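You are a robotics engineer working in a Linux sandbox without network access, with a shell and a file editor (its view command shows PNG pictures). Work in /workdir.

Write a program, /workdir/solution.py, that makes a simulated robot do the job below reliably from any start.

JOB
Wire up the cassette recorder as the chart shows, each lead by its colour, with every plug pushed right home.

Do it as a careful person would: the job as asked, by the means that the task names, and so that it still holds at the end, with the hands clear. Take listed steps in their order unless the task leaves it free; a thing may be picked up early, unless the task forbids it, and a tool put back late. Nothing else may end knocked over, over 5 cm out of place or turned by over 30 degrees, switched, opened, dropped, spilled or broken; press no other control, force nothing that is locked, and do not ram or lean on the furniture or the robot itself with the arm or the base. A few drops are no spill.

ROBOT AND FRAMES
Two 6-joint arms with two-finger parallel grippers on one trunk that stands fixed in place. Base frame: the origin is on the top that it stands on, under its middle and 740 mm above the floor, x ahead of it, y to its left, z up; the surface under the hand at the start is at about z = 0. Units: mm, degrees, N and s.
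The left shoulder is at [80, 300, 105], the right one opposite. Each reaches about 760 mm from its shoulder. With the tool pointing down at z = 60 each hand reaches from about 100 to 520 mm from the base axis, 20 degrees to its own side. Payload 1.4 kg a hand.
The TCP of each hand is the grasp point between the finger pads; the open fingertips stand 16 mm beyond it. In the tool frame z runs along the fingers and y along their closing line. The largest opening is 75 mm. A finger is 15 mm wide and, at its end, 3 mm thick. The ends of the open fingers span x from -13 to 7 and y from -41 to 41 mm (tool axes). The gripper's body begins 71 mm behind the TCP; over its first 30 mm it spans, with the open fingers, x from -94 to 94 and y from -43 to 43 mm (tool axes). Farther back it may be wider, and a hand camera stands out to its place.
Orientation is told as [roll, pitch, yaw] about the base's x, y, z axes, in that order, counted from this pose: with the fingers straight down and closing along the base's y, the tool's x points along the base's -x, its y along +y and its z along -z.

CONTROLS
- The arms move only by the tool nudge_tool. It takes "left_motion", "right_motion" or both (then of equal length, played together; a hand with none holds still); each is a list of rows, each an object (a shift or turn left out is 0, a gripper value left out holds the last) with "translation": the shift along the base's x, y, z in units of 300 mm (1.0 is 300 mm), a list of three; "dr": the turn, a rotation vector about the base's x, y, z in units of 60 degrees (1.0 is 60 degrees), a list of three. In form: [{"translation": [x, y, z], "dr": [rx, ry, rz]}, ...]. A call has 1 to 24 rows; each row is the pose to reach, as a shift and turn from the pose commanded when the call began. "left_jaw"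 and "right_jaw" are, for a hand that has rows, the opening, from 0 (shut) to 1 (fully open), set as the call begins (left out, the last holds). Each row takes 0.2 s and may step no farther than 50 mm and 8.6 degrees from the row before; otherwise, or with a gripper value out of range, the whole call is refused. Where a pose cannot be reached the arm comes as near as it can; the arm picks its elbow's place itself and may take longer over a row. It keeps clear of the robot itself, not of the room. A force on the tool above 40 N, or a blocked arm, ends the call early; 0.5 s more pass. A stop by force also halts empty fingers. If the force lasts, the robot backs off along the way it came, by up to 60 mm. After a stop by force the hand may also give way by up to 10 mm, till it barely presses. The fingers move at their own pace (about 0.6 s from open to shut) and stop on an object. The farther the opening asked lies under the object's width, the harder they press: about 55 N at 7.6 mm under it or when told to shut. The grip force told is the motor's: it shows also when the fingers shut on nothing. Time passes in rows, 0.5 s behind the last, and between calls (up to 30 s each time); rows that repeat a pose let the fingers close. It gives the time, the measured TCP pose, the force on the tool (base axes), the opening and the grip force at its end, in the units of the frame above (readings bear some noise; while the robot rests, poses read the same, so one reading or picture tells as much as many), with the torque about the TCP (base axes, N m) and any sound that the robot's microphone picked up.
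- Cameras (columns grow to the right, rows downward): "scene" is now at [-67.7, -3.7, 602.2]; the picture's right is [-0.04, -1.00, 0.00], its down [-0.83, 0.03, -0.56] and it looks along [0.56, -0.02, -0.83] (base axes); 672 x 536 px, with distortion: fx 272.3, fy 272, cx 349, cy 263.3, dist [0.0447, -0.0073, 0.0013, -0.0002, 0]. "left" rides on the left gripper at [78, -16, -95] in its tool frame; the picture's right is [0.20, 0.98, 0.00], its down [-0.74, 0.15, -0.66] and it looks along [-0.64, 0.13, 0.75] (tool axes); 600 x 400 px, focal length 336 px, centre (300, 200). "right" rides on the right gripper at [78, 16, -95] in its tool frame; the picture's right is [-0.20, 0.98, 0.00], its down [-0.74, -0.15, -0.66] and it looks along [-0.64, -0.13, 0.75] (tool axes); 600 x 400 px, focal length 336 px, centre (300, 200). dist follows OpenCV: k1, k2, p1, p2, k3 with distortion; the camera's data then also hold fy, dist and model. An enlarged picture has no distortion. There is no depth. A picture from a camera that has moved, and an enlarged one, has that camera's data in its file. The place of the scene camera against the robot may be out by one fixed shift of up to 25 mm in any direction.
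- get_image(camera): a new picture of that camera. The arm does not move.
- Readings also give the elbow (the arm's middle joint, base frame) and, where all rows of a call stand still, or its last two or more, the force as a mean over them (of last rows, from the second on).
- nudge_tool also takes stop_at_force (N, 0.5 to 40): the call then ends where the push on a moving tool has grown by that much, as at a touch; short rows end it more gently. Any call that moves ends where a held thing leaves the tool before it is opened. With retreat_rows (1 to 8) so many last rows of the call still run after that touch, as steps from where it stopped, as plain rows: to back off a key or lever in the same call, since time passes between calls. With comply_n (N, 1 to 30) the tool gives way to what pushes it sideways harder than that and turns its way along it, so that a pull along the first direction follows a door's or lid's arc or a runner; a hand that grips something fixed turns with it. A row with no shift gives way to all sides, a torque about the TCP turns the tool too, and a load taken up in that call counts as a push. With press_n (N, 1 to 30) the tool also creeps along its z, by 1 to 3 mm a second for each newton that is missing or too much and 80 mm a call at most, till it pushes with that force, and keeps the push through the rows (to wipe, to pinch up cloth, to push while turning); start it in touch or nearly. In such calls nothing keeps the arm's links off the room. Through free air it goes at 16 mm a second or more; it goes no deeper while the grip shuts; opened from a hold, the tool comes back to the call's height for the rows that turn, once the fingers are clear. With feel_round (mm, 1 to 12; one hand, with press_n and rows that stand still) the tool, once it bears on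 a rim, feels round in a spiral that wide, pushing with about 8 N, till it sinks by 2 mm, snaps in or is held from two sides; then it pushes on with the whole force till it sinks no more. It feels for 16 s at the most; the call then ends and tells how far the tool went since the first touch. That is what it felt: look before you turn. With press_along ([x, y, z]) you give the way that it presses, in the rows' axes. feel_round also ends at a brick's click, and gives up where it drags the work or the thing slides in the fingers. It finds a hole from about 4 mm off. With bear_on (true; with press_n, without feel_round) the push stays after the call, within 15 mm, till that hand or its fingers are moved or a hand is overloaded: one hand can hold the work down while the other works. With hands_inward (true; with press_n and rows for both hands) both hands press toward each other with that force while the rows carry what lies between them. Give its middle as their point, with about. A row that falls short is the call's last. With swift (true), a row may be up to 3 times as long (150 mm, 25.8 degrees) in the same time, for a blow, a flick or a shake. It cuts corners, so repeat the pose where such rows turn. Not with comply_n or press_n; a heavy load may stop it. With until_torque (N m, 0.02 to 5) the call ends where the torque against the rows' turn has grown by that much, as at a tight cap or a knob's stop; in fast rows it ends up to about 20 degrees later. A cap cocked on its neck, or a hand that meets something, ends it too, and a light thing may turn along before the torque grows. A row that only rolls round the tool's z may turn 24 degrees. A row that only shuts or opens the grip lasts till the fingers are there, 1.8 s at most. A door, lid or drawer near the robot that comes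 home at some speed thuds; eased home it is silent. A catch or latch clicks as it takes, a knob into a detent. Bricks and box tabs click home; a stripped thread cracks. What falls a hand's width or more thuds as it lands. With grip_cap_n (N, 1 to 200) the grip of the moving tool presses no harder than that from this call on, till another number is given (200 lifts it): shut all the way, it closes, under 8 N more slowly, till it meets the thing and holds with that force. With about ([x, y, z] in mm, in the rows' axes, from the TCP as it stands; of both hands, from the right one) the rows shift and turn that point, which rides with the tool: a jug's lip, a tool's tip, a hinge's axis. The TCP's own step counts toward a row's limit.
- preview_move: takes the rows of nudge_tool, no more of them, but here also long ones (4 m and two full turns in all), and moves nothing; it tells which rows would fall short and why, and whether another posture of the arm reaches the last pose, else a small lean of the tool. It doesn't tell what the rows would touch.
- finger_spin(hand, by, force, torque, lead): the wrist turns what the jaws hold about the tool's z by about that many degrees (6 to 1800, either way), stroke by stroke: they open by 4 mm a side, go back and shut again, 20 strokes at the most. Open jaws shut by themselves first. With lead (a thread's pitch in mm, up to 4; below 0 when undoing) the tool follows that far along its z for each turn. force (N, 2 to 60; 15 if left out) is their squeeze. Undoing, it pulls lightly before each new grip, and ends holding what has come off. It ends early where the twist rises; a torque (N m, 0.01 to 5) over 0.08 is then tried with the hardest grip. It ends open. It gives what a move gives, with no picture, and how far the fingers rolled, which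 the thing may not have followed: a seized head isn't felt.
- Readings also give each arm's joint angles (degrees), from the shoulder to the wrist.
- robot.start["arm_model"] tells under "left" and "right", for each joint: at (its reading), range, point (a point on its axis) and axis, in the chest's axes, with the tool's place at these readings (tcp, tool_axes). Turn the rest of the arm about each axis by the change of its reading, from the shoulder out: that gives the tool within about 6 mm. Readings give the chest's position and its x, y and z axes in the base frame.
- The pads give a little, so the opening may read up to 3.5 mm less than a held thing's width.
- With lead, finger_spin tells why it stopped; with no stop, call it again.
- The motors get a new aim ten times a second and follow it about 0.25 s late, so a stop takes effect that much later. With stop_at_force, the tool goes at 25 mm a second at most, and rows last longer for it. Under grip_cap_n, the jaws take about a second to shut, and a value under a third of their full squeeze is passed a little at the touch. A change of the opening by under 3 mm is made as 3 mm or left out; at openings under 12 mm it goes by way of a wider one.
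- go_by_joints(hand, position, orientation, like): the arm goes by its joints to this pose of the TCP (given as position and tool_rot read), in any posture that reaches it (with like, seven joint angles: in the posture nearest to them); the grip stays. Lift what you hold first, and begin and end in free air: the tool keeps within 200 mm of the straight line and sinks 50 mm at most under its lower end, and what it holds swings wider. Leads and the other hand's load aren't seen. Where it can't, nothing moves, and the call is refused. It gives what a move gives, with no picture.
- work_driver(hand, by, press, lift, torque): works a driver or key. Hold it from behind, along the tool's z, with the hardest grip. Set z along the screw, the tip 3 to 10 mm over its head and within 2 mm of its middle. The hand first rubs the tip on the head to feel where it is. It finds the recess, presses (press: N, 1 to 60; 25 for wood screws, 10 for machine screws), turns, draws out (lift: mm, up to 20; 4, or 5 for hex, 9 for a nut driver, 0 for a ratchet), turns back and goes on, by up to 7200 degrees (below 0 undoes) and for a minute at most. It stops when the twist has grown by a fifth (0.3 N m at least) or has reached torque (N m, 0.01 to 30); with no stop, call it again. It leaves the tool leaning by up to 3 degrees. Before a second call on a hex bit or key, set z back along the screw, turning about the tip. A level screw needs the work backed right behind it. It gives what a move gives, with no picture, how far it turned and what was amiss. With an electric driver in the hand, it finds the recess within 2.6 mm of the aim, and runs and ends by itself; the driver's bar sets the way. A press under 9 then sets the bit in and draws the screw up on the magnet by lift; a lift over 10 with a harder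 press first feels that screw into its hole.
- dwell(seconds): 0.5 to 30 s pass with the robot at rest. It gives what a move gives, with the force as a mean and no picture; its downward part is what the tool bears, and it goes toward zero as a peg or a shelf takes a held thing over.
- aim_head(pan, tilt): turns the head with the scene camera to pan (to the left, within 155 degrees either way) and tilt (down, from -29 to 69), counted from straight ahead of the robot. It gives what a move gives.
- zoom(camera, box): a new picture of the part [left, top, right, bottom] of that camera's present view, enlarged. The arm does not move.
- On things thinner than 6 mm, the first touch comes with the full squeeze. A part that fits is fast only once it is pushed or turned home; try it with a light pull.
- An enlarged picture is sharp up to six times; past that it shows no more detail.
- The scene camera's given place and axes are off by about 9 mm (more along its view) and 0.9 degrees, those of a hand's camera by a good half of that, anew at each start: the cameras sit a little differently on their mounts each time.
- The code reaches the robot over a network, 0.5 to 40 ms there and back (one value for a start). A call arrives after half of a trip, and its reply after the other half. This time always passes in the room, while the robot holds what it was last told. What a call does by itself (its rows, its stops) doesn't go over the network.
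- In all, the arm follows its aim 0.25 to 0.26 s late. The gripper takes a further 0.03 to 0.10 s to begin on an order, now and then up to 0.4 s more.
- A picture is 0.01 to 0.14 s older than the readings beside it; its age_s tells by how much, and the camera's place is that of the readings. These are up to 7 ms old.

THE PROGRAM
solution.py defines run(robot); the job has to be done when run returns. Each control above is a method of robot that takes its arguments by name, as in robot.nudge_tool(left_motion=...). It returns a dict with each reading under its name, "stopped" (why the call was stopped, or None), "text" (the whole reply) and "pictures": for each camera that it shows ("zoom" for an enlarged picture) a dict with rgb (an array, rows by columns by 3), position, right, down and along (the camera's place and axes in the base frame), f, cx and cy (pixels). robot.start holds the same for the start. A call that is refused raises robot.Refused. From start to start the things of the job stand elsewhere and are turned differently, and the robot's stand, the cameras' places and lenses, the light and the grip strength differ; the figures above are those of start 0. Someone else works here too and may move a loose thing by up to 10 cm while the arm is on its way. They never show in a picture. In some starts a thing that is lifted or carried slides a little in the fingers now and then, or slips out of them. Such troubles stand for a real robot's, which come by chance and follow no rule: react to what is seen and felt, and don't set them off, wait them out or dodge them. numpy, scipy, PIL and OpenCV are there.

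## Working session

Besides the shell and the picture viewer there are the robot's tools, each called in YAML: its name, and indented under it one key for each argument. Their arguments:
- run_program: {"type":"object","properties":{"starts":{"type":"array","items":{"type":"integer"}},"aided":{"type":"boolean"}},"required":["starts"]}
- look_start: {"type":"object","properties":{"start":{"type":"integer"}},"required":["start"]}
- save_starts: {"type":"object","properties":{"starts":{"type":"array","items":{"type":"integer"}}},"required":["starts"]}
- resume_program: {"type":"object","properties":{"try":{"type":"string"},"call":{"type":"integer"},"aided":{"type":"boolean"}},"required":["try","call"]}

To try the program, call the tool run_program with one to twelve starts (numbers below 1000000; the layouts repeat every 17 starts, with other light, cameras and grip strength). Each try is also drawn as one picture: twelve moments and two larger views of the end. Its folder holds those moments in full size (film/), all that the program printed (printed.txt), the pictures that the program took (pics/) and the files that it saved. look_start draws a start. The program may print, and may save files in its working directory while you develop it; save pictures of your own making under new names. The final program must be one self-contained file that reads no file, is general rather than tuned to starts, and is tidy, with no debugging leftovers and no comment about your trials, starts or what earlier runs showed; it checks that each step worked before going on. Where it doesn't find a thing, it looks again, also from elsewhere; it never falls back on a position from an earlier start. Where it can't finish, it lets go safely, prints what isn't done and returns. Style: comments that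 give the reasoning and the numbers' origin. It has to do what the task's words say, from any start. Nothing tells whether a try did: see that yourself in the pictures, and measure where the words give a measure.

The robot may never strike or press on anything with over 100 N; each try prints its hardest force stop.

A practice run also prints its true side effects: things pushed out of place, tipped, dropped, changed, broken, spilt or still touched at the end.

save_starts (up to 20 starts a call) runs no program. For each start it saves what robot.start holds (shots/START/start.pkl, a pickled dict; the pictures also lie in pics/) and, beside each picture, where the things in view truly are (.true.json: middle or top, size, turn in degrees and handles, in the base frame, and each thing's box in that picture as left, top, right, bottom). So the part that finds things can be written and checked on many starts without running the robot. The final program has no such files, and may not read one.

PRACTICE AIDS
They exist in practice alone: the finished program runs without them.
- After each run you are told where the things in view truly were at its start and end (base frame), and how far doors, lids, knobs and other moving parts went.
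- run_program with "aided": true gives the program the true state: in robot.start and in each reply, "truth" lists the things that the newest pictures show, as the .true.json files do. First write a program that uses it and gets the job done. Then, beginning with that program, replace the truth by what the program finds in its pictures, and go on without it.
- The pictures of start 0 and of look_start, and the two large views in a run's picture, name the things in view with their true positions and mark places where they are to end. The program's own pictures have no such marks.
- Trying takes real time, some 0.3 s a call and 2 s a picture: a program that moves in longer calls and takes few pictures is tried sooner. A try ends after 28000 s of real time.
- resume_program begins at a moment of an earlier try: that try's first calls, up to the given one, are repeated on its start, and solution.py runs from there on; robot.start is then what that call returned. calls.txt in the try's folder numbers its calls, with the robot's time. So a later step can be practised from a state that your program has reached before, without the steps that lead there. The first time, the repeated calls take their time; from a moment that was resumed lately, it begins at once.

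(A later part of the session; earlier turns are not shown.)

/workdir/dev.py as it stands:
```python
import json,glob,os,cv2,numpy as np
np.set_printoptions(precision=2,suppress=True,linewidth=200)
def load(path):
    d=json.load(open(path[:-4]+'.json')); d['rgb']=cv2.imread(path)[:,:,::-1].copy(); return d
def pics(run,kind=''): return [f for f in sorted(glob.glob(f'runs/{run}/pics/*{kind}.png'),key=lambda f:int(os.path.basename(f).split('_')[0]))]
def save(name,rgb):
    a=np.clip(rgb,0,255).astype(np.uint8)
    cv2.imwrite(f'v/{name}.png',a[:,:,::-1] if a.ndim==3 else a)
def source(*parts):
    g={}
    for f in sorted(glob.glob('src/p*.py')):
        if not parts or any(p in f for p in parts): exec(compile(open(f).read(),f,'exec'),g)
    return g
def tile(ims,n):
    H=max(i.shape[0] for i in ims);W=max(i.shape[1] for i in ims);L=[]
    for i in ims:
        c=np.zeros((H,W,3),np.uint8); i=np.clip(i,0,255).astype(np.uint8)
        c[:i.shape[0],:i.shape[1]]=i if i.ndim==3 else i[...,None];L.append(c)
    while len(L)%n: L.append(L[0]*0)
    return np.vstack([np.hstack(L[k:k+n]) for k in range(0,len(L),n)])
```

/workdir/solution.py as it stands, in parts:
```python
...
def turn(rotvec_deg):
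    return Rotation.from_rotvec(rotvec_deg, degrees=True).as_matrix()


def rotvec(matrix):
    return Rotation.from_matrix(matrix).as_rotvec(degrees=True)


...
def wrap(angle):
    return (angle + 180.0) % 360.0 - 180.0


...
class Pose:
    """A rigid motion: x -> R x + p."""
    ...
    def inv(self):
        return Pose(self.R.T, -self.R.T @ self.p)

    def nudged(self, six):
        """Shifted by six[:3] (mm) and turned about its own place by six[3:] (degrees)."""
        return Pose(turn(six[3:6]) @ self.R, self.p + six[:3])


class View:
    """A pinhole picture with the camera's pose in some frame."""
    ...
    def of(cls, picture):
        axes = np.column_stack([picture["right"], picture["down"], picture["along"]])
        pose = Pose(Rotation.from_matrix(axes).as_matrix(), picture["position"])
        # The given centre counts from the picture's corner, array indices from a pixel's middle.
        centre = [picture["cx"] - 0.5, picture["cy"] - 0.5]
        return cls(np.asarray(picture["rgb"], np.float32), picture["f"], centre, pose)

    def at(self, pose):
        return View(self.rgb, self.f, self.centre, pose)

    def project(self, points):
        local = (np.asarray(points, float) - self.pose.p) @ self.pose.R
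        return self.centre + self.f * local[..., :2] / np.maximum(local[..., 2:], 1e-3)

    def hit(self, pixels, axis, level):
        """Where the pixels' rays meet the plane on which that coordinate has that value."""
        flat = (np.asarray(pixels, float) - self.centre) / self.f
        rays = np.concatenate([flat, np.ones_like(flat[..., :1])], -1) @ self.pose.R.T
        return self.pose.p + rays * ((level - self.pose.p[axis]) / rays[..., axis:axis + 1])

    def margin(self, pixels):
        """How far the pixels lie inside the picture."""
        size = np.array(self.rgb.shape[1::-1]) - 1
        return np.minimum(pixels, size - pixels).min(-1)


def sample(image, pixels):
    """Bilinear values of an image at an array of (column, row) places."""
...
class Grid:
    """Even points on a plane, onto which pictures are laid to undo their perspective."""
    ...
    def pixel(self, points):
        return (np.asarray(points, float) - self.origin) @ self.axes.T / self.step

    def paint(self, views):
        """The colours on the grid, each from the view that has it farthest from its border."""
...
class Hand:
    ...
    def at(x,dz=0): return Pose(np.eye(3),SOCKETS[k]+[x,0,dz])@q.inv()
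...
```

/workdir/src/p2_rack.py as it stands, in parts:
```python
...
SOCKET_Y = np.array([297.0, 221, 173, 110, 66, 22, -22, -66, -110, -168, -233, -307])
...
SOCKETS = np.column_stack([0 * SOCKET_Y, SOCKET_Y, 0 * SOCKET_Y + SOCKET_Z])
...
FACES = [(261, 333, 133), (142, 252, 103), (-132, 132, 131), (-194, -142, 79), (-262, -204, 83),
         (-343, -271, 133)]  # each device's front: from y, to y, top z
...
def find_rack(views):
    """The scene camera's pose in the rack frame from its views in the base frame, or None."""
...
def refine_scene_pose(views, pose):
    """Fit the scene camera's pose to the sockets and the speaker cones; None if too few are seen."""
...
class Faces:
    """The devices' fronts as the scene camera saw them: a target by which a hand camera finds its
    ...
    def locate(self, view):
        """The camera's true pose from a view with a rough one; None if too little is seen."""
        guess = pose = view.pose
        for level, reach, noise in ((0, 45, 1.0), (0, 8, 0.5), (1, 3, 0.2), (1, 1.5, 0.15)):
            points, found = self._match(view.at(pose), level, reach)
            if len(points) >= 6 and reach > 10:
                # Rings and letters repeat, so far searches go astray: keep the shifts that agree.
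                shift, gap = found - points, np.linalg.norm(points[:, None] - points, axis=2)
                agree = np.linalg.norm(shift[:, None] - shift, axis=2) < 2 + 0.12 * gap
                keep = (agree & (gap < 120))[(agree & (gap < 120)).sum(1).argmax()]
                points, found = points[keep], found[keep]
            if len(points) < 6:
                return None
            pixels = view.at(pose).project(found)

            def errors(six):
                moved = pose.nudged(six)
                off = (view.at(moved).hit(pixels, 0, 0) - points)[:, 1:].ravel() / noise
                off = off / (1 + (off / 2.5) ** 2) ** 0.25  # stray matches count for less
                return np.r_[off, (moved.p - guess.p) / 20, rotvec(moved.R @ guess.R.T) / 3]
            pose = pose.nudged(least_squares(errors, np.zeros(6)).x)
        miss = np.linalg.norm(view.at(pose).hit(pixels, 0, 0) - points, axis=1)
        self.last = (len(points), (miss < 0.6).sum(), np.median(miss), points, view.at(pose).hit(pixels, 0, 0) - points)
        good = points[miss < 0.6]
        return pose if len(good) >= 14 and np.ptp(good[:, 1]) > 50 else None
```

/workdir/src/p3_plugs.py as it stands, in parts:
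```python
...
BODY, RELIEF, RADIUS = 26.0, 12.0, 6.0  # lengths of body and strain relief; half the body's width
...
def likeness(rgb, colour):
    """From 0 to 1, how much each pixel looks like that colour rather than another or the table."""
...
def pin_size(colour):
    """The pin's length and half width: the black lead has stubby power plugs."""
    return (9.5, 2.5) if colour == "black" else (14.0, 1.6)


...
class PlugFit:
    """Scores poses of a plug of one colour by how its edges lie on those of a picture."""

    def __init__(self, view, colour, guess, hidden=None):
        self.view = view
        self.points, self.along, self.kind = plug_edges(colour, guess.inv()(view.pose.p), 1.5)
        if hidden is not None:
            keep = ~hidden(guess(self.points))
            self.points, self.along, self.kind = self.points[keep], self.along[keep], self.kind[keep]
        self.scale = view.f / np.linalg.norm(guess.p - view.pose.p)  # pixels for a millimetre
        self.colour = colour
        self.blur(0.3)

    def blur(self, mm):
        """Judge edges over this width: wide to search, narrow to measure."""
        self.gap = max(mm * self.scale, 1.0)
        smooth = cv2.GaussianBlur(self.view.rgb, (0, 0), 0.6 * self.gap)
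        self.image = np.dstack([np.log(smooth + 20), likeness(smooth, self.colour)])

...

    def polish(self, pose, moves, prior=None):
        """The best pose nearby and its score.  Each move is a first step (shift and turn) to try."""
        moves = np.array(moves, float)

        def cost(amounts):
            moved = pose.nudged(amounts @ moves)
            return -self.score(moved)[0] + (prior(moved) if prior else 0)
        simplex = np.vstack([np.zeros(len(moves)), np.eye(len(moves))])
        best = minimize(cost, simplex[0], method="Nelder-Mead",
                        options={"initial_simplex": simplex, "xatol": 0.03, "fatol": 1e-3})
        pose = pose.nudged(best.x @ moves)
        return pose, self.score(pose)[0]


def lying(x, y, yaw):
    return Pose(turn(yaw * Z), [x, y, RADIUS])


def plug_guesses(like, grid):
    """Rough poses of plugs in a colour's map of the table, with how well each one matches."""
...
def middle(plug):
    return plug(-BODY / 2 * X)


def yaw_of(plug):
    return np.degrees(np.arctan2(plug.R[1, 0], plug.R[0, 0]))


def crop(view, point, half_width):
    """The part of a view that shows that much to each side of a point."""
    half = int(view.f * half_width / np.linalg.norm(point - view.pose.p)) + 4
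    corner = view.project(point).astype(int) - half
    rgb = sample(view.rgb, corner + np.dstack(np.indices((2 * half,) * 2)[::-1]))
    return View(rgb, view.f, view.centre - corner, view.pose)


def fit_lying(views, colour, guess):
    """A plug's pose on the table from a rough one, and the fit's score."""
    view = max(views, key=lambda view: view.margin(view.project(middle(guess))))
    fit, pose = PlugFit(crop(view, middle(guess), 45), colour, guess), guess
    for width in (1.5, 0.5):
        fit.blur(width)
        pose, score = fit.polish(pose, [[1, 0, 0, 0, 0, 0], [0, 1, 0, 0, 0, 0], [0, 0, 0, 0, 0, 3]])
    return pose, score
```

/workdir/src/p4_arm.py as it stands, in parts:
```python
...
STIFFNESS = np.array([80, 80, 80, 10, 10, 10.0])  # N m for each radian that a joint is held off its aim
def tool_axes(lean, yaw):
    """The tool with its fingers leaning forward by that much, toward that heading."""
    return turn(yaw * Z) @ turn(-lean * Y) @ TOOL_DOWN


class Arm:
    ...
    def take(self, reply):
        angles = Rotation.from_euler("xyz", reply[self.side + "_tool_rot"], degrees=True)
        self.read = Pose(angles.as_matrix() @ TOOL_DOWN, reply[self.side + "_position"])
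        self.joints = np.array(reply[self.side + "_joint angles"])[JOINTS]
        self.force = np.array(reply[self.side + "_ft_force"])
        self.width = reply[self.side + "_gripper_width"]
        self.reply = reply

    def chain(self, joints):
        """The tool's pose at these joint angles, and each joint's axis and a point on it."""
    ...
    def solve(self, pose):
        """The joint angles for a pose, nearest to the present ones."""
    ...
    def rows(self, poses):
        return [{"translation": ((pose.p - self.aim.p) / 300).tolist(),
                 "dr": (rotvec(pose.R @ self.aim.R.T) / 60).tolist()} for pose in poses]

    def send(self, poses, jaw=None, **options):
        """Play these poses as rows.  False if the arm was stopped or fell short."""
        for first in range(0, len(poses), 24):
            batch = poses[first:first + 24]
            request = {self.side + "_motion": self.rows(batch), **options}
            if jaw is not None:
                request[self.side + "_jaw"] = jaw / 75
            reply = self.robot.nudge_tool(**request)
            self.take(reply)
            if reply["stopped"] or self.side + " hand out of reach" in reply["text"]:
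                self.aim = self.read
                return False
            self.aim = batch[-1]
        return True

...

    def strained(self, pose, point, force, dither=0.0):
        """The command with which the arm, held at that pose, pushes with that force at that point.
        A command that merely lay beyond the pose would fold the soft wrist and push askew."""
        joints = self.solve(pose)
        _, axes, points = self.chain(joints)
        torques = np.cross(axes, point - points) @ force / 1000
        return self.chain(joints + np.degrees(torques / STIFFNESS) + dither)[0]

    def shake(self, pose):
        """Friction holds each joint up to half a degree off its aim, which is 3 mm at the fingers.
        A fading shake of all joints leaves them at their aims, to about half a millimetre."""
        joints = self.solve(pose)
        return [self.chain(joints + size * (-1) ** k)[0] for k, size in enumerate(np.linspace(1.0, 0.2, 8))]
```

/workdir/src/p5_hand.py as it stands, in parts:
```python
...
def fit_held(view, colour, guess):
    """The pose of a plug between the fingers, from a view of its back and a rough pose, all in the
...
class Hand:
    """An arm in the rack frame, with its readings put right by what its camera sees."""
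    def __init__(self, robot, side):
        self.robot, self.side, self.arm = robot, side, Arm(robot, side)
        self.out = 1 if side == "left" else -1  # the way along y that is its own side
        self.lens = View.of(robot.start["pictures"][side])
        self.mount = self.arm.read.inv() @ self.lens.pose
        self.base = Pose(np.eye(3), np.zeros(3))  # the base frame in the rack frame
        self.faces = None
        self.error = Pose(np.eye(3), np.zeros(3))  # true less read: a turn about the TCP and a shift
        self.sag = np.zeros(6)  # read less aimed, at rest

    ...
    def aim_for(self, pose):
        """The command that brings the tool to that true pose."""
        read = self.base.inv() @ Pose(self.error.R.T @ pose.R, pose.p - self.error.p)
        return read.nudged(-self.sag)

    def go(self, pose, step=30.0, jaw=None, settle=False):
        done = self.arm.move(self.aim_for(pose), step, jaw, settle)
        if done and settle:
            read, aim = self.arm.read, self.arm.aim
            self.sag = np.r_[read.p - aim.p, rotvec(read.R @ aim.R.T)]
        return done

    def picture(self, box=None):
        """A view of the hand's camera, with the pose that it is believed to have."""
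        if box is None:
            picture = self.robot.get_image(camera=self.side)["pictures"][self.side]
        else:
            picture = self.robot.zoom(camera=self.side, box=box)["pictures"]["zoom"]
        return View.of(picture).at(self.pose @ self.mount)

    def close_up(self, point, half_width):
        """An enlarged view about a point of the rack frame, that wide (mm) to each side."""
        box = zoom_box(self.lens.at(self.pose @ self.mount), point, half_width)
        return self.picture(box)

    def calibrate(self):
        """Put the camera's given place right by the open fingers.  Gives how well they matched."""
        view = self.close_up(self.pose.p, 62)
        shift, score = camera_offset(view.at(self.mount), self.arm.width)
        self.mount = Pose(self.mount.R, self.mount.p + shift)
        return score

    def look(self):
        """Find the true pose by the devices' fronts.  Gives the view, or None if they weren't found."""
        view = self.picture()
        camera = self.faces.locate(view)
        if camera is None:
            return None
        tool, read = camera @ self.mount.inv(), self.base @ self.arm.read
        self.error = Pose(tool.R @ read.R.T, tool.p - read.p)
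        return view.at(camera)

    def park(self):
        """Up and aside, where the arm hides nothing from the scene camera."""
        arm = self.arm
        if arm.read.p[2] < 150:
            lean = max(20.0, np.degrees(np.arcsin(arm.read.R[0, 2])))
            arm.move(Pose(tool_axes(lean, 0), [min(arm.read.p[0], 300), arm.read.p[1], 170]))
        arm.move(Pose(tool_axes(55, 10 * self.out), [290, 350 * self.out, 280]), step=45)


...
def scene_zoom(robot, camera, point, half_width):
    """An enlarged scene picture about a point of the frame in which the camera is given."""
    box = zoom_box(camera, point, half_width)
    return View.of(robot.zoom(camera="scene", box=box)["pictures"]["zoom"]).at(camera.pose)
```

View /workdir/v/a.png

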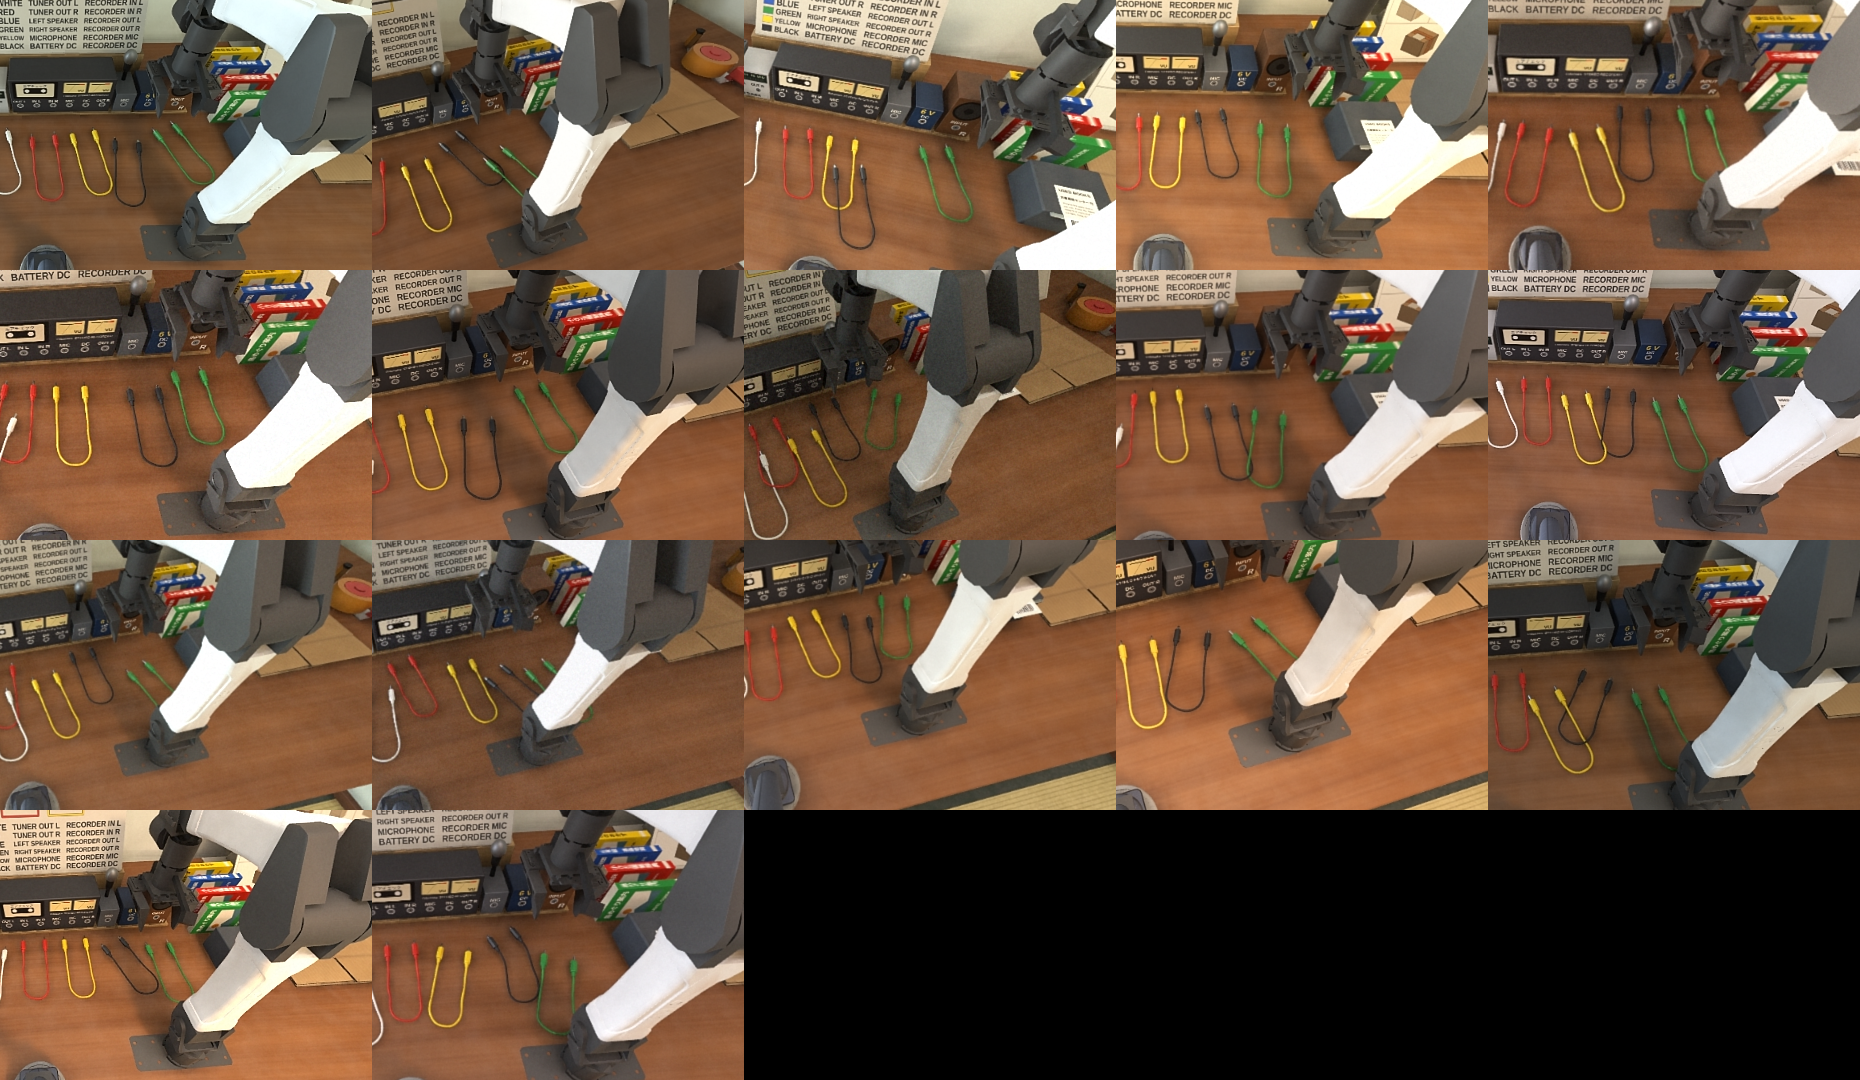

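```bash
cd /workdir && python3 - <<'EOF'
s=open('src/p2_rack.py').read()
s=s.replace("""        self.last = (len(points), (miss < 0.6).sum(), np.median(miss), points, view.at(pose).hit(pixels, 0, 0) - points)
""","")
if not s.endswith("\n\n\n"): s=s.rstrip("\n")+"\n\n\n"
open('src/p2_rack.py','w').write(s)

s=open('src/p3_plugs.py').read()
s=s.replace('''    def __init__(self, view, colour, guess, hidden=None):
        self.view = view
''','''    def __init__(self, view, colour, guess):
        self.view = view
''').replace('''        if hidden is not None:
            keep = ~hidden(guess(self.points))
            self.points, self.along, self.kind = self.points[keep], self.along[keep], self.kind[keep]
''','').replace("def polish(self, pose, moves, prior=None):","def polish(self, pose, moves):").replace('''            moved = pose.nudged(amounts @ moves)
            return -self.score(moved)[0] + (prior(moved) if prior else 0)
''','''            return -self.score(pose.nudged(amounts @ moves))[0]
''').replace("        self.colour = colour\n        self.blur(0.3)\n","        self.colour = colour\n")
s=s.replace('''def fit_lying(views, colour, guess):
    """A plug's pose on the table from a rough one, and the fit's score."""
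    view = max(views, key=lambda view: view.margin(view.project(middle(guess))))
    fit, pose = PlugFit(crop(view, middle(guess), 45), colour, guess), guess
''','''def best_crop(views, point):
    return crop(max(views, key=lambda view: view.margin(view.project(point))), point, 45)


def fit_lying(views, colour, guess):
    """A plug's pose on the table from the scene camera's views and a rough one, and the score."""
    fit, pose = PlugFit(best_crop(views, middle(guess)), colour, guess), guess
''')
s=s.rstrip("\n")+'''


def fit_seated(views, colour, socket):
    """How far a plug's body stands off that socket, or None if no plug of that colour is in it."""
    guess = Pose(np.eye(3), SOCKETS[socket] - 4 * X)
    fit = PlugFit(best_crop(views, middle(guess)), colour, guess)
    fit.blur(1.0)
    shifts = np.arange(-11, 6, 0.5)[:, None] * X
    pose = Pose(guess.R, guess.p + shifts[fit.score(guess, shifts).argmax()])
    fit.blur(0.4)
    pose, score = fit.polish(pose, [[0.5, 0, 0, 0, 0, 0], [0, 0.3, 0, 0, 0, 0], [0, 0, 0, 0, 0, 1]])
    back = pose([(x, y, 0) for x in np.arange(-BODY - 6, -BODY + 8, 2) for y in (-2, 0, 2)])
    share = sample(fit.image[..., 3], fit.view.project(back)).mean()
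    DBG('seat', fit, pose, (socket, round(-pose.p[0], 1), round(float(score), 2), round(float(share), 2)), quiet=score < .15 or share < .6)
    return -pose.p[0] if score > 0.15 and share > 0.6 else None


def fit_near(view, colour, guess):
    """A plug's pose from a hand camera's view of it; None if it isn't where it was."""
    fit = PlugFit(view, colour, guess)
    along, side, up = guess.R.T
    fit.blur(1.2)
    shifts = np.array(list(itertools.product((-5, 0, 5), range(-10, 11), range(-7, 8)))) @ guess.R.T
    pose = Pose(guess.R, guess.p + shifts[fit.score(guess, shifts).argmax()])
    for width in (0.8, 0.3):
        fit.blur(width)
        pose, score = fit.polish(pose, [np.r_[2 * along, 0, 0, 0], np.r_[side / 2, 0, 0, 0],
                                        np.r_[up / 2, 0, 0, 0], np.r_[side / 2, 2 * Z]])
    DBG('near', fit, pose, ((pose.p - guess.p) @ guess.R, round(wrap(yaw_of(pose) - yaw_of(guess)), 1), round(float(score), 2)))
    return pose if score > 0.18 and np.linalg.norm(pose.p - guess.p) < 16 else None


'''
open('src/p3_plugs.py','w').write(s)

s=open('src/p4_arm.py').read()
a=s.index("    def send("); b=s.index("    def strained(")
s=s[:a]+'''    def send(self, poses, jaw=None):
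        """Go through these poses, with the jaws at that opening (mm).  False if the arm was stopped
        or fell short."""
        path = []
        for pose in poses:
            path += self.line(path[-1] if path else self.aim, pose, 45)
        for first in range(0, len(path), 24):
            batch = path[first:first + 24]
            request = {self.side + "_motion": self.rows(batch)}
            if jaw is not None:
                request[self.side + "_jaw"] = jaw / 75
            reply = self.robot.nudge_tool(**request)
            self.take(reply)
            if reply["stopped"] or self.side + " hand out of reach" in reply["text"]:
                DBG('stop', None, None, (self.side, reply["stopped"], [l for l in reply['text'].split('\\n') if 'reach' in l]))
                self.aim = self.read
                return False
            self.aim = batch[-1]
        return True

    def reaches(self, poses):
        reply = self.robot.preview_move(**{self.side + "_motion": self.rows(poses)})
        return self.side + " hand would fall short" not in reply

    @staticmethod
    def line(start, end, step):
        """Poses from one to the other, in steps under a row's 50 mm and 8.6 degrees."""
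        twist = rotvec(end.R @ start.R.T)
        count = int(np.ceil(max(np.linalg.norm(end.p - start.p) / step, np.linalg.norm(twist) / 7, 1)))
        return [start.nudged(np.r_[end.p - start.p, twist] * k / count) for k in range(1, count + 1)]

    def move(self, pose, step=30.0, jaw=None, settle=False):
        poses = self.line(self.aim, pose, step)
        return self.send(poses + (self.shake(pose) if settle else []) + [pose], jaw)

    def creep(self, poses):
        """Go through poses close together with all joints trembling by their friction's half degree,
        so that none sticks and lags behind."""
        shaken = [self.chain(self.solve(pose) + 0.5 * (-1) ** k)[0] for k, pose in enumerate(poses)]
        return self.send(shaken + poses[-1:])

'''+s[b:]
s=s.replace("def strained(self, pose, point, force, dither=0.0):","def strained(self, pose, point, force):").replace(" + np.degrees(torques / STIFFNESS) + dither)"," + np.degrees(torques / STIFFNESS))")
open('src/p4_arm.py','w').write(s)

s=open('src/p5_hand.py').read()
s=s.replace('''            self.sag = np.r_[read.p - aim.p, rotvec(read.R @ aim.R.T)]
''','''            if np.linalg.norm(read.p - aim.p) < 5:  # more would mean that the hand rests on something
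                self.sag = np.r_[read.p - aim.p, rotvec(read.R @ aim.R.T)]
''')
a=s.index("    def look(self):"); b=s.index("    def park(")
s=s[:a]+'''    def sighted(self):
        """The tool's true pose by the devices' fronts, or None if they weren't found."""
        camera = self.faces.locate(self.picture())
        return camera and camera @ self.mount.inv()

    def look(self):
        """Put the readings right by the devices' fronts.  Tells whether they were found."""
        tool, read = self.sighted(), self.base @ self.arm.read
        if tool:
            self.error = Pose(tool.R @ read.R.T, tool.p - read.p)
        return bool(tool)

    def held(self, colour, guess):
        """The pose in the tool frame of the plug in the fingers, or None if none is held squarely."""
        if abs(self.arm.width - 11.7) > 1.2:  # what a plug reads as between its flats
            DBG('width', None, None, self.arm.width)
            return None
        view = self.close_up(self.pose(guess(-20 * X)), 24).at(self.mount)
        plug, score = fit_held(view, colour, guess)
        back = view.project(plug([(-BODY, y, z) for y in range(-4, 5, 2) for z in range(-4, 5, 2)]))
        share = likeness(sample(view.rgb, back), colour).mean()
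        DBG('held', (view, colour), plug, (plug.p @ tool_axes(46, 0).T, round(rotvec(plug.R @ tool_axes(46, 0))[1], 1), round(float(score), 2), round(float(share), 2), self.arm.width))
        return plug if score > 0.15 else None

    def pushing(self, pose, point, force):
        """The command with which the tool, held at that pose, pushes a point of its own toward the rack."""
        aim = self.aim_for(pose)
        return self.arm.strained(aim, aim(point), force * self.base.R.T @ self.error.R.T @ X)

'''+s[b:]
open('src/p5_hand.py','w').write(s)
EOF
cat > src/p6_table.py <<'EOF'
# ---------------------------------------------------------------- what lies on the table

TABLE_GRID = Grid([-12, 540, 8], -Y, -X, (1080, 330), 1.0)
CABLE = 290.0  # a lead's length between its strain reliefs
HOME_GAP = 2.6


def gripper_points(jaw):
    """Points on the gripper's hull in the tool frame.  The flare's slope was found by touch."""
    points = []
    for z in np.arange(16, -101, -6.0):
        share = min((16 - z) / 80, 1)
        half = jaw / 2 + 3 + share * (42 - jaw / 2)
        points += itertools.product(np.linspace(-4.5 - 90 * share, 6 + 30 * share, 6), (-half, 0, half), [z])
    points += itertools.product((57, 99), (-37, 0, 37), (-116, -80))  # the camera
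    points += itertools.product((-40, 0, 40), (-40, 0, 40), (-130, -160, -190))  # the wrist
    return np.array(points)


def cable_path(one, other):
    """Roughly where a lead's cable comes to lie between two plugs: a bow of its length."""
    t = np.linspace(0, 1, 40)[:, None]
    ends = [plug(-(BODY + RELIEF) * X) for plug in (one, other)]
    for bow in range(20, 300, 10):
        knots = [ends[0], ends[0] - bow * one.R[:, 0], ends[1] - bow * other.R[:, 0], ends[1]]
        path = sum(weight * t ** k * (1 - t) ** (3 - k) * knots[k] for k, weight in enumerate((1, 3, 3, 1)))
        if np.linalg.norm(np.diff(path, axis=0), axis=1).sum() > CABLE:
            break
    return path


def in_socket(socket, gap=0.0):
    return Pose(np.eye(3), SOCKETS[socket] - gap * X)


class Table:
    """The plugs, cables and other things as the scene camera's views show them (rack frame)."""

    def __init__(self, views, wiring):
        image, seen = TABLE_GRID.paint(views)
        other = ((likeness(image, "table") < 0.5) & seen).astype(np.uint8)
        # What is much wider than a plug is something else: a box, a book or one of the arms.
        bulk = cv2.morphologyEx(other, cv2.MORPH_OPEN, np.ones((25, 25), np.uint8))
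        self.bulk = cv2.dilate(bulk, np.ones((15, 15), np.uint8))
        self.likes = {colour: likeness(image, colour) * (seen & (self.bulk == 0)) for colour in wiring}
        self.gaps, self.loose = {}, {}
        for colour, sockets in wiring.items():
            gaps = {socket: fit_seated(views, colour, socket) for socket in sockets}
            gaps = {socket: gap for socket, gap in gaps.items() if gap is not None}
            fits = [(rough, *fit_lying(views, colour, guess))
                    for rough, guess in plug_guesses(self.likes[colour], TABLE_GRID)[:5]]
            fits = sorted((fit for fit in fits if fit[0] > 0.95 and fit[2] > 0.17), key=lambda fit: -fit[0] - 2 * fit[2])
            DBG('lying', None, None, (colour, [(round(f[0], 2), round(float(f[2]), 2)) for f in fits]), quiet=True)
            self.loose[colour] = [fit[1] for fit in fits[:2 - len(gaps)]]
            self.gaps.update(gaps)
        self.image = image  #DBG

    def clearance(self, tool, jaw, own=None):
        """How far the gripper at that pose keeps from the devices, the plugs in them and other things."""
        points = tool(gripper_points(jaw))
        boxes = [((0, low, 0), (400, high, top)) for low, high, top in FACES]
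        boxes += [((8, -190, 0), (55, -146, 200)), ((65, -999, 0), (400, 999, 999))]  # microphone, chart
        boxes += [((-12, 350, 0), (400, 999, 250)), ((-12, -999, 0), (400, -360, 250))]  # not looked at
        boxes += [(SOCKETS[socket] - [BODY + 4 + gap, RADIUS, RADIUS], SOCKETS[socket] + [0, RADIUS, RADIUS])
                  for socket, gap in self.gaps.items() if socket != own]
        low, high = np.array(boxes, float).transpose(1, 0, 2)[:, :, None]
        aside = points[(points[:, 2] < 200) & (abs(points[:, 1]) > 350) & (points[:, 0] > -230)]
        if len(aside) and sample(self.bulk, TABLE_GRID.pixel(aside)).any():
            return 0.0
        return np.linalg.norm(np.maximum(np.maximum(low - points, points - high), 0), axis=-1).min()

    def crowding(self, plug, colours=None):
        """From 0 to about 1, how much lies where the fingers would close on that plug."""
        beside = plug(list(itertools.product(range(-30, -8, 2), (-15, -13, -11, -9, 9, 11, 13, 15), [0])))
        pixels = TABLE_GRID.pixel(beside)
        return 4 * np.max([sample(self.likes[colour], pixels) for colour in colours or self.likes], 0).mean()


EOF
cat > src/p7_job.py <<'EOF'
# ---------------------------------------------------------------- the job

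# The chart's sockets for each lead, counted from the left.
WIRING = {"blue": (0, 3), "white": (1, 4), "red": (2, 5), "yellow": (6, 9), "black": (7, 10), "green": (8, 11)}
# With less lean the fingers' flare meets the devices' top edges before a plug is home; from 50
# degrees on the camera would meet the table.
LEAN = 46.0
JAW = 23.0  # 5 mm of play to each side of a plug, yet narrow enough to pass between cables
HIGH = 150.0  # the TCP's height on its way, over the devices' tops
PUSH = 28.0  # N; plugs need up to about 25


class GiveUp(Exception):
    pass


def raised(pose, height):
    return Pose(pose.R, pose.p + height * Z)


def grasp_pose(plug, lean=LEAN, flip=0):
    """The tool over a plug with its fingertips level with the plug's underside.  They take the body's
    back half, which leaves the front clear of the devices."""
    R = tool_axes(lean, yaw_of(plug) + flip)
    corners = np.array([[6, 0, 16], [-4.5, 0, 16]]) @ R.T
    if lean == LEAN:
        return Pose(R, plug(-20 * X) - RADIUS * Z - corners[0])
    return Pose(R, middle(plug) - corners.mean(0) * [1, 1, 0] - (RADIUS + corners[:, 2].min()) * Z)


class Job:
    def __init__(self, robot):
        self.robot = robot
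        self.hands = [Hand(robot, "left"), Hand(robot, "right")]
        self.table = None
        self.misses = []  # where attempts failed: (colour, place)

    def prepare(self):
        for hand in self.hands:
            hand.calibrate()
            hand.park()
        for pan in (0, -12, 12):
            self.robot.aim_head(pan=pan, tilt=52)
            camera = View.of(self.robot.get_image(camera="scene")["pictures"]["scene"])
            pose = find_rack([scene_zoom(self.robot, camera, [370, y, 20], 250) for y in (280, -40, -340)])
            if pose:
                views = [scene_zoom(self.robot, camera.at(pose), [0, y, 65], 150) for y in (235, 0, -235)]
                pose = refine_scene_pose(views, pose)
            if pose:
                break
        else:
            raise GiveUp("the devices were not found")
        self.camera = camera.at(pose)
        faces = Faces([view.at(pose) for view in views])
        rack = camera.pose @ pose.inv()
        for hand in self.hands:
            hand.faces, hand.base = faces, Pose(turn(rotvec(rack.R) * Z), rack.p * [1, 1, 0]).inv()
            # The scene camera may be out by 25 mm, so each hand first looks from well away.
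            for y in (200, 130, 60):
                hand.go(Pose(tool_axes(LEAN, 0), [-90, y * hand.out, HIGH]), step=45)
                hand.go(Pose(tool_axes(LEAN, 0), [-90, y * hand.out, 100]))
                if hand.look():
                    break
            else:
                raise GiveUp(f"the {hand.side} hand's camera did not find the devices")
            hand.park()

    def survey(self):
        views = [scene_zoom(self.robot, self.camera, [-110, y, 10], 175) for y in (375, 125, -125, -375)]
        self.table = Table(views, WIRING)
        DBG('table', self.table, None, None)

    def work(self):
        self.prepare()
        for _ in range(45):
            self.survey()
            proud = [(colour, socket) for colour, sockets in WIRING.items() for socket in sockets
                     if self.table.gaps.get(socket, 0) > HOME_GAP]
            if len(self.table.gaps) == len(SOCKETS) and not proud:
                return
            if not any(self.table.loose.values()):
                raise GiveUp("no loose plug was found")
            self.next_plug()

    # ------------------------------------------------------------ choosing

    def other_end(self, colour, plug):
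        ends = [other for other in self.table.loose[colour] if other is not plug]
        ends += [in_socket(socket) for socket in WIRING[colour] if socket in self.table.gaps]
        return ends[0] if ends else None

    def socket_for(self, colour, plug):
        """The left plug takes the left socket, so that the lead isn't twisted."""
        free = [socket for socket in WIRING[colour] if socket not in self.table.gaps]
        other = self.other_end(colour, plug)
        return free[-1] if other and other.p[1] > plug.p[1] else free[0]

    def failures(self, colour, plug):
        return sum(c == colour and np.linalg.norm(place - plug.p) < 20 for c, place in self.misses)

    def cost(self, colour, plug):
        """Plugs that lie free come first, and those whose cable won't come to lie on another plug."""
        seat, other = in_socket(self.socket_for(colour, plug)), self.other_end(colour, plug)
        others = [p for c, plugs in self.table.loose.items() if c != colour for p in plugs]
        path = cable_path(seat, other or plug)
        gaps = [np.linalg.norm((path - middle(p))[:, :2], axis=1).min() for p in others]
        covered = sum(np.clip((35 - gap) / 20, 0, 1) for gap in gaps)
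        return (3 * self.table.crowding(plug) + 0.5 * covered + np.linalg.norm(seat.p - plug.p) / 400
                + 1.5 * self.failures(colour, plug))

    def hand_for(self, poses, jaw=JAW):
        """The hand that can come down to each of these poses in turn without meeting anything."""
        if min(self.table.clearance(raised(pose, z), jaw) for pose in poses for z in (0, 30, 60)) < 4:
            return None
        side = np.mean([self.hands[0].base.inv()(pose.p)[1] for pose in poses])
        for hand in self.hands[::1 if side > 0 else -1]:
            path = [Pose(poses[0].R, [*poses[0].p[:2], HIGH])]
            # The pose is asked for 6 mm nearer to the robot as well, to leave room for corrections.
            for pose in poses:
                path += [raised(pose, 45), pose, Pose(pose.R, pose.p - 6 * X), raised(pose, 45)]
            if hand.arm.reaches([hand.aim_for(pose) for pose in path]):
                return hand
        return None

    def next_plug(self):
        plugs = [(colour, plug) for colour, plugs in self.table.loose.items() for plug in plugs]
        for colour, plug in sorted(plugs, key=lambda pair: self.cost(*pair)):
            socket = self.socket_for(colour, plug)
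            hand = abs(yaw_of(plug)) < 70 and self.hand_for([grasp_pose(plug), grasp_pose(in_socket(socket, 10))])
            DBG('plan', None, None, (colour, plug.p, round(yaw_of(plug)), socket, hand and hand.side, round(float(self.table.crowding(plug)), 2), round(float(self.cost(colour, plug)), 2)))
            if hand and self.failures(colour, plug) < 2:
                done = self.connect(hand, colour, plug, socket)
            else:
                shift = self.plan_shift(colour, plug, socket)
                if not shift:
                    continue
                hand = shift[0]
                done = self.shift(colour, plug, *shift)
            if not done:
                self.misses.append((colour, plug.p))
            self.withdraw(hand)
            return
        raise GiveUp("no hand can get at the remaining plugs")

    def free_spots(self, colour, plug, socket):
        """Poses on the table from which the plug could go into its socket, the best first."""
        other, spots = self.other_end(colour, plug), []
        foreign = [c for c in WIRING if c != colour]
        for x, y in itertools.product(range(-55, -131, -15), range(-300, 321, 15)):
            spot = lying(x, y, 0)
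            way = np.linalg.norm(spot.p - plug.p)
            if other and np.linalg.norm(spot.p - other.p) > 210 or not 20 < way + abs(yaw_of(plug)) or way > 220:
                continue
            near = other and np.linalg.norm(middle(spot) - middle(other)) < 35
            crowd = sum(self.table.crowding(lying(x, y + dy, 0), foreign) for dy in (-8, 0, 8))
            spots.append((crowd + 2 * bool(near) + way / 200 + abs(y - SOCKET_Y[socket]) / 400
                          + self.failures(colour, spot), spot))
        return [spot for _, spot in sorted(spots, key=lambda pair: pair[0])]

    def plan_shift(self, colour, plug, socket):
        """A hand, a steeper grasp and a better place for a plug that can't be taken as it lies."""
        grasps = [(lean, flip) for lean in (20, 0, -20, 35) for flip in (0, 180)
                  if abs(wrap(yaw_of(plug) + flip)) < 150 and self.hand_for([grasp_pose(plug, lean, flip)])]
        spots = [spot for spot in self.free_spots(colour, plug, socket)[:40]
                 if self.table.clearance(grasp_pose(spot), JAW) > 10]
        for share in (0, 0.5):  # a plug that points backward is turned in two goes
            for spot in spots:
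                if not self.hand_for([grasp_pose(spot)]):
                    continue
                spot = lying(*spot.p[:2], share * yaw_of(plug))
                for lean, flip in grasps:
                    hand = abs(wrap(yaw_of(spot) + flip)) < 150 and self.hand_for(
                        [grasp_pose(plug, lean, flip), grasp_pose(spot, lean, flip)])
                    if hand:
                        DBG('shift', None, None, (hand.side, spot.p, share, lean, flip))
                        return hand, spot, lean, flip
        return None

    # ------------------------------------------------------------ doing

    def grasp(self, hand, colour, plug, lean=LEAN, flip=0):
        """Take a plug.  Gives its pose as the hand's camera saw it, or None."""
        pose = grasp_pose(plug, lean, flip)
        if not (hand.go(Pose(pose.R, [*pose.p[:2], HIGH]), step=45, jaw=JAW) and hand.go(raised(pose, 70))):
            return None
        hand.look()
        if not hand.go(raised(pose, 30), settle=True):
            return None
        hand.look()
        # The plug may have been moved meanwhile, and only the hand's own view tells the last millimetres.
        plug = fit_near(hand.close_up(middle(plug), 45), colour, plug)
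        if plug is None:
            return None
        pose = grasp_pose(plug, lean, flip)
        # Aiming 3 mm under the table lays the fingertips on it with a newton or two.
        if not (hand.go(raised(pose, 14), settle=True)
                and hand.arm.creep([hand.aim_for(raised(pose, z)) for z in np.linspace(12, -3, 8)])):
            return None
        DBG('down', None, None, ((hand.pose.p - pose.p) @ plug.R, hand.arm.force))
        hand.arm.send([hand.arm.aim] * 5, jaw=0)
        return plug if hand.arm.width > 7 else None

    def put_down(self, hand, pose):
        hand.go(raised(pose, 25))
        hand.go(raised(pose, -1), step=8)
        hand.arm.send([hand.arm.aim] * 3, jaw=JAW + 4)

    def withdraw(self, hand):
        pose = hand.pose
        hand.go(Pose(pose.R, pose.p + [-6, 0, 30]), step=15, jaw=JAW + 4)
        hand.go(Pose(pose.R, [pose.p[0] - 6, pose.p[1], HIGH]), step=45)
        hand.park()

    def shift(self, colour, plug, hand, spot, lean, flip):
        found = self.grasp(hand, colour, plug, lean, flip)
        if not found:
            return False
        hand.go(raised(grasp_pose(found, lean, flip), 35), step=15)
        self.put_down(hand, grasp_pose(spot, lean, flip))
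        return True

    def connect(self, hand, colour, plug, socket):
        found = self.grasp(hand, colour, plug)
        if not found:
            return False
        pose = grasp_pose(found)
        hand.go(raised(pose, 25), step=10)
        held = hand.held(colour, Pose(tool_axes(LEAN, 0).T, pose.inv()(found.p) * [1, 0, 1]))
        if not held:
            self.put_down(hand, pose)
            return False
        hand.go(raised(pose, 62))
        pin = pin_size(colour)[0]
        hand.go(raised(in_socket(socket, pin + 25), 30) @ held.inv(), step=20)
        hand.look()
        for offset in ((0, 0), (0, 0), (0, 1.3), (0, -1.3), (1.3, 0), (-1.3, 0)):
            hand.go(in_socket(socket, pin + 10) @ held.inv(), step=15, settle=True)
            held = hand.held(colour, held)
            if not held or self.table.clearance(in_socket(socket) @ held.inv(), 2 * RADIUS) < 2:
                break
            if self.enter(hand, held, pin, Pose(np.eye(3), SOCKETS[socket] + [0, *offset])):
                return self.push_home(hand, held, pin, socket)
        # The plug has slid in the fingers or won't go in: lay it down, to take it afresh.
        spot = (self.free_spots(colour, plug, socket) or [plug])[0]
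        hand.go(raised(grasp_pose(lying(-55, SOCKET_Y[socket], 0)), 55), step=15)
        hand.go(raised(grasp_pose(spot), 55), step=20)
        self.put_down(hand, grasp_pose(spot))
        return False

    def enter(self, hand, held, pin, seat):
        """Bring the pin into the hole with a few newtons.  Tells whether it went in."""
        def tool(depth):
            return Pose(seat.R, seat.p + (depth - pin) * X) @ held.inv()
        hand.look()
        hand.go(tool(-9), settle=True)
        hand.look()
        hand.arm.creep([hand.aim_for(tool(depth)) for depth in np.linspace(-8, -3.5, 6)])
        if not hand.look():
            return False
        before = hand.pose(held(pin * X)) - seat.p  #DBG
        hand.arm.creep([hand.pushing(tool(depth), held(pin * X), max(depth, 0) / 2) for depth in np.linspace(-3, 7, 13)])
        depth = (hand.sighted() or hand.pose)(held(pin * X))[0]
        DBG('enter', None, None, (before, (hand.sighted() or hand.pose)(held(pin * X)) - seat.p, hand.arm.force))
        return depth > 3

    def push_home(self, hand, held, pin, socket):
        home = in_socket(socket) @ held.inv()
        log, last = [], 4
        for force in (8, 14, 19, 24, PUSH):
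            ok = hand.arm.send([hand.pushing(home, held(pin * X), f) for f in np.linspace(last, force, 4)[1:]])
            last = force
            log.append(f"{-hand.arm.force[0]:.0f}N:{(hand.sighted() or hand.pose)(held.p)[0]:.1f}")
            if not ok:
                break
        if ok:
            hand.arm.send([hand.pushing(home, held(pin * X), f) for f in np.linspace(PUSH, 1, 7)])
        log.append(f"eased {(hand.sighted() or hand.pose)(held.p)[0]:.1f}")
        DBG('push', None, None, (' '.join(log), [k for k in hand.arm.reply if 'sound' in k]))
        hand.arm.send([hand.arm.aim] * 3, jaw=JAW + 4)
        return True


def run(robot):
    job = Job(robot)
    try:
        job.work()
        print("All six leads are plugged in and home.")
    except GiveUp as reason:
        print(f"Not finished: {reason}.")
EOF
cat > dbg.py <<'EOF'


import pickle, sys
np.set_printoptions(precision=1, suppress=True, linewidth=200)
_N = [0]
_LOG = open('log.txt', 'w')
def DBG(tag, a, pose, info, quiet=False):
    _N[0] += 1
    name = f'd{_N[0]:04d}_{tag}'
    if tag == 'table':
        im = np.clip(a.image, 0, 255).astype(np.uint8).copy()
        for c, P in a.loose.items():
            for p in P:
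                cv2.arrowedLine(im, tuple(TABLE_GRID.pixel(p(-26 * X)).astype(int)), tuple(TABLE_GRID.pixel(p(14 * X)).astype(int)), (255, 0, 255), 1)
        cv2.imwrite(name + '.jpg', im[:, :, ::-1])
        info = ('gaps', ' '.join(f'{k}:{v:.1f}' for k, v in sorted(a.gaps.items())), 'loose', sum(map(len, a.loose.values())))
    elif tag in ('near', 'held') or tag == 'seat' and not quiet:
        view, colour = (a.view, a.colour) if tag != 'held' else a
        ok, jpg = cv2.imencode('.png', np.clip(view.rgb, 0, 255).astype(np.uint8))
        pickle.dump((colour, jpg, view.f, view.centre, view.pose.R, view.pose.p, pose.R, pose.p), open(name + '.pkl', 'wb'))
    if not quiet or tag == 'lying':
        print(_N[0], tag, str(info).replace('array', '').replace('np.float64', '').replace("'", ''), file=_LOG, flush=True)
EOF
cat > mk.sh <<'EOF'
#!/bin/bash
cat src/p*.py dbg.py > solution.py && python3 -m py_compile solution.py
EOF
cat > lg.sh <<'EOF'
#!/bin/bash
# lg.sh run [pattern]
grep -vE "^[0-9]+ (seat|lying) " runs/$1/log.txt | grep -E "${2:-.}" | cut -c1-170
EOF
chmod +x mk.sh lg.sh; ./mk.sh; sed -i 's/^    return g$/    g["DBG"]=lambda *a,**k:None\n    return g/' dev.py
```

```text
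(no output)
```

run_program:
  starts: [0]

```text
start 0: the program ran to its end; ended at 2282 s after 4477 calls; force stops 2, the hardest at 42 N; side effects: none; picture: runs/015_start0/film.png
truly, at the start (base frame, mm): white lead middle [229.0, 98.0, 3.0]; white plug middle [316.0, 151.0, 6.0], turned -76.0 degrees; white plug middle [331.0, 93.0, 6.0], turned -76.0 degrees; red lead middle [215.0, -8.0, 3.0]; red plug middle [310.0, 31.0, 6.0], turned -85.0 degrees; red plug middle [315.0, -28.0, 6.0], turned -85.0 degrees; blue lead middle [177.0, 239.0, 3.0]; blue plug middle [276.0, 262.0, 6.0], turned -94.0 degrees; blue plug middle [272.0, 202.0, 6.0], turned -94.0 degrees; green lead middle [245.0, -361.0, 3.0]; green plug middle [324.0, -298.0, 6.0], turned -69.0 degrees; green plug middle [346.0, -353.0, 6.0], turned -69.0 degrees; yellow lead middle [227.0, -121.0, 3.0]; yellow plug middle [318.0, -75.0, 6.0], turned -81.0 degrees; yellow plug middle [328.0, -134.0, 6.0], turned -81.0 degrees; black lead middle [196.0, -199.0, 3.0]
truly, at the end (base frame, mm): white lead middle [303.0, 96.0, 23.0]; white plug middle [393.0, 174.0, 38.0], turned -90.0 degrees; white plug middle [393.0, 19.0, 38.0], turned -90.0 degrees; red lead middle [299.0, 52.0, 19.0]; red plug middle [393.0, 126.0, 38.0], turned -90.0 degrees; red plug middle [385.0, -26.0, 37.0], turned -90.0 degrees; blue lead middle [307.0, 156.0, 26.0]; blue plug middle [392.0, 250.0, 38.0], turned -89.0 degrees; blue plug middle [393.0, 63.0, 38.0], turned -90.0 degrees; green lead middle [275.0, -308.0, 14.0]; green plug middle [296.0, -175.0, 8.0], turned -14.0 degrees; green plug middle [391.0, -354.0, 38.0], turned -90.0 degrees; yellow lead middle [299.0, -148.0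, 18.0]; yellow plug middle [393.0, -69.0, 38.0], turned -90.0 degrees; yellow plug middle [384.0, -216.0, 34.0], turned -91.0 degrees; black lead middle [274.0, -233.0, 8.0]
All six leads are plugged in and home.
```

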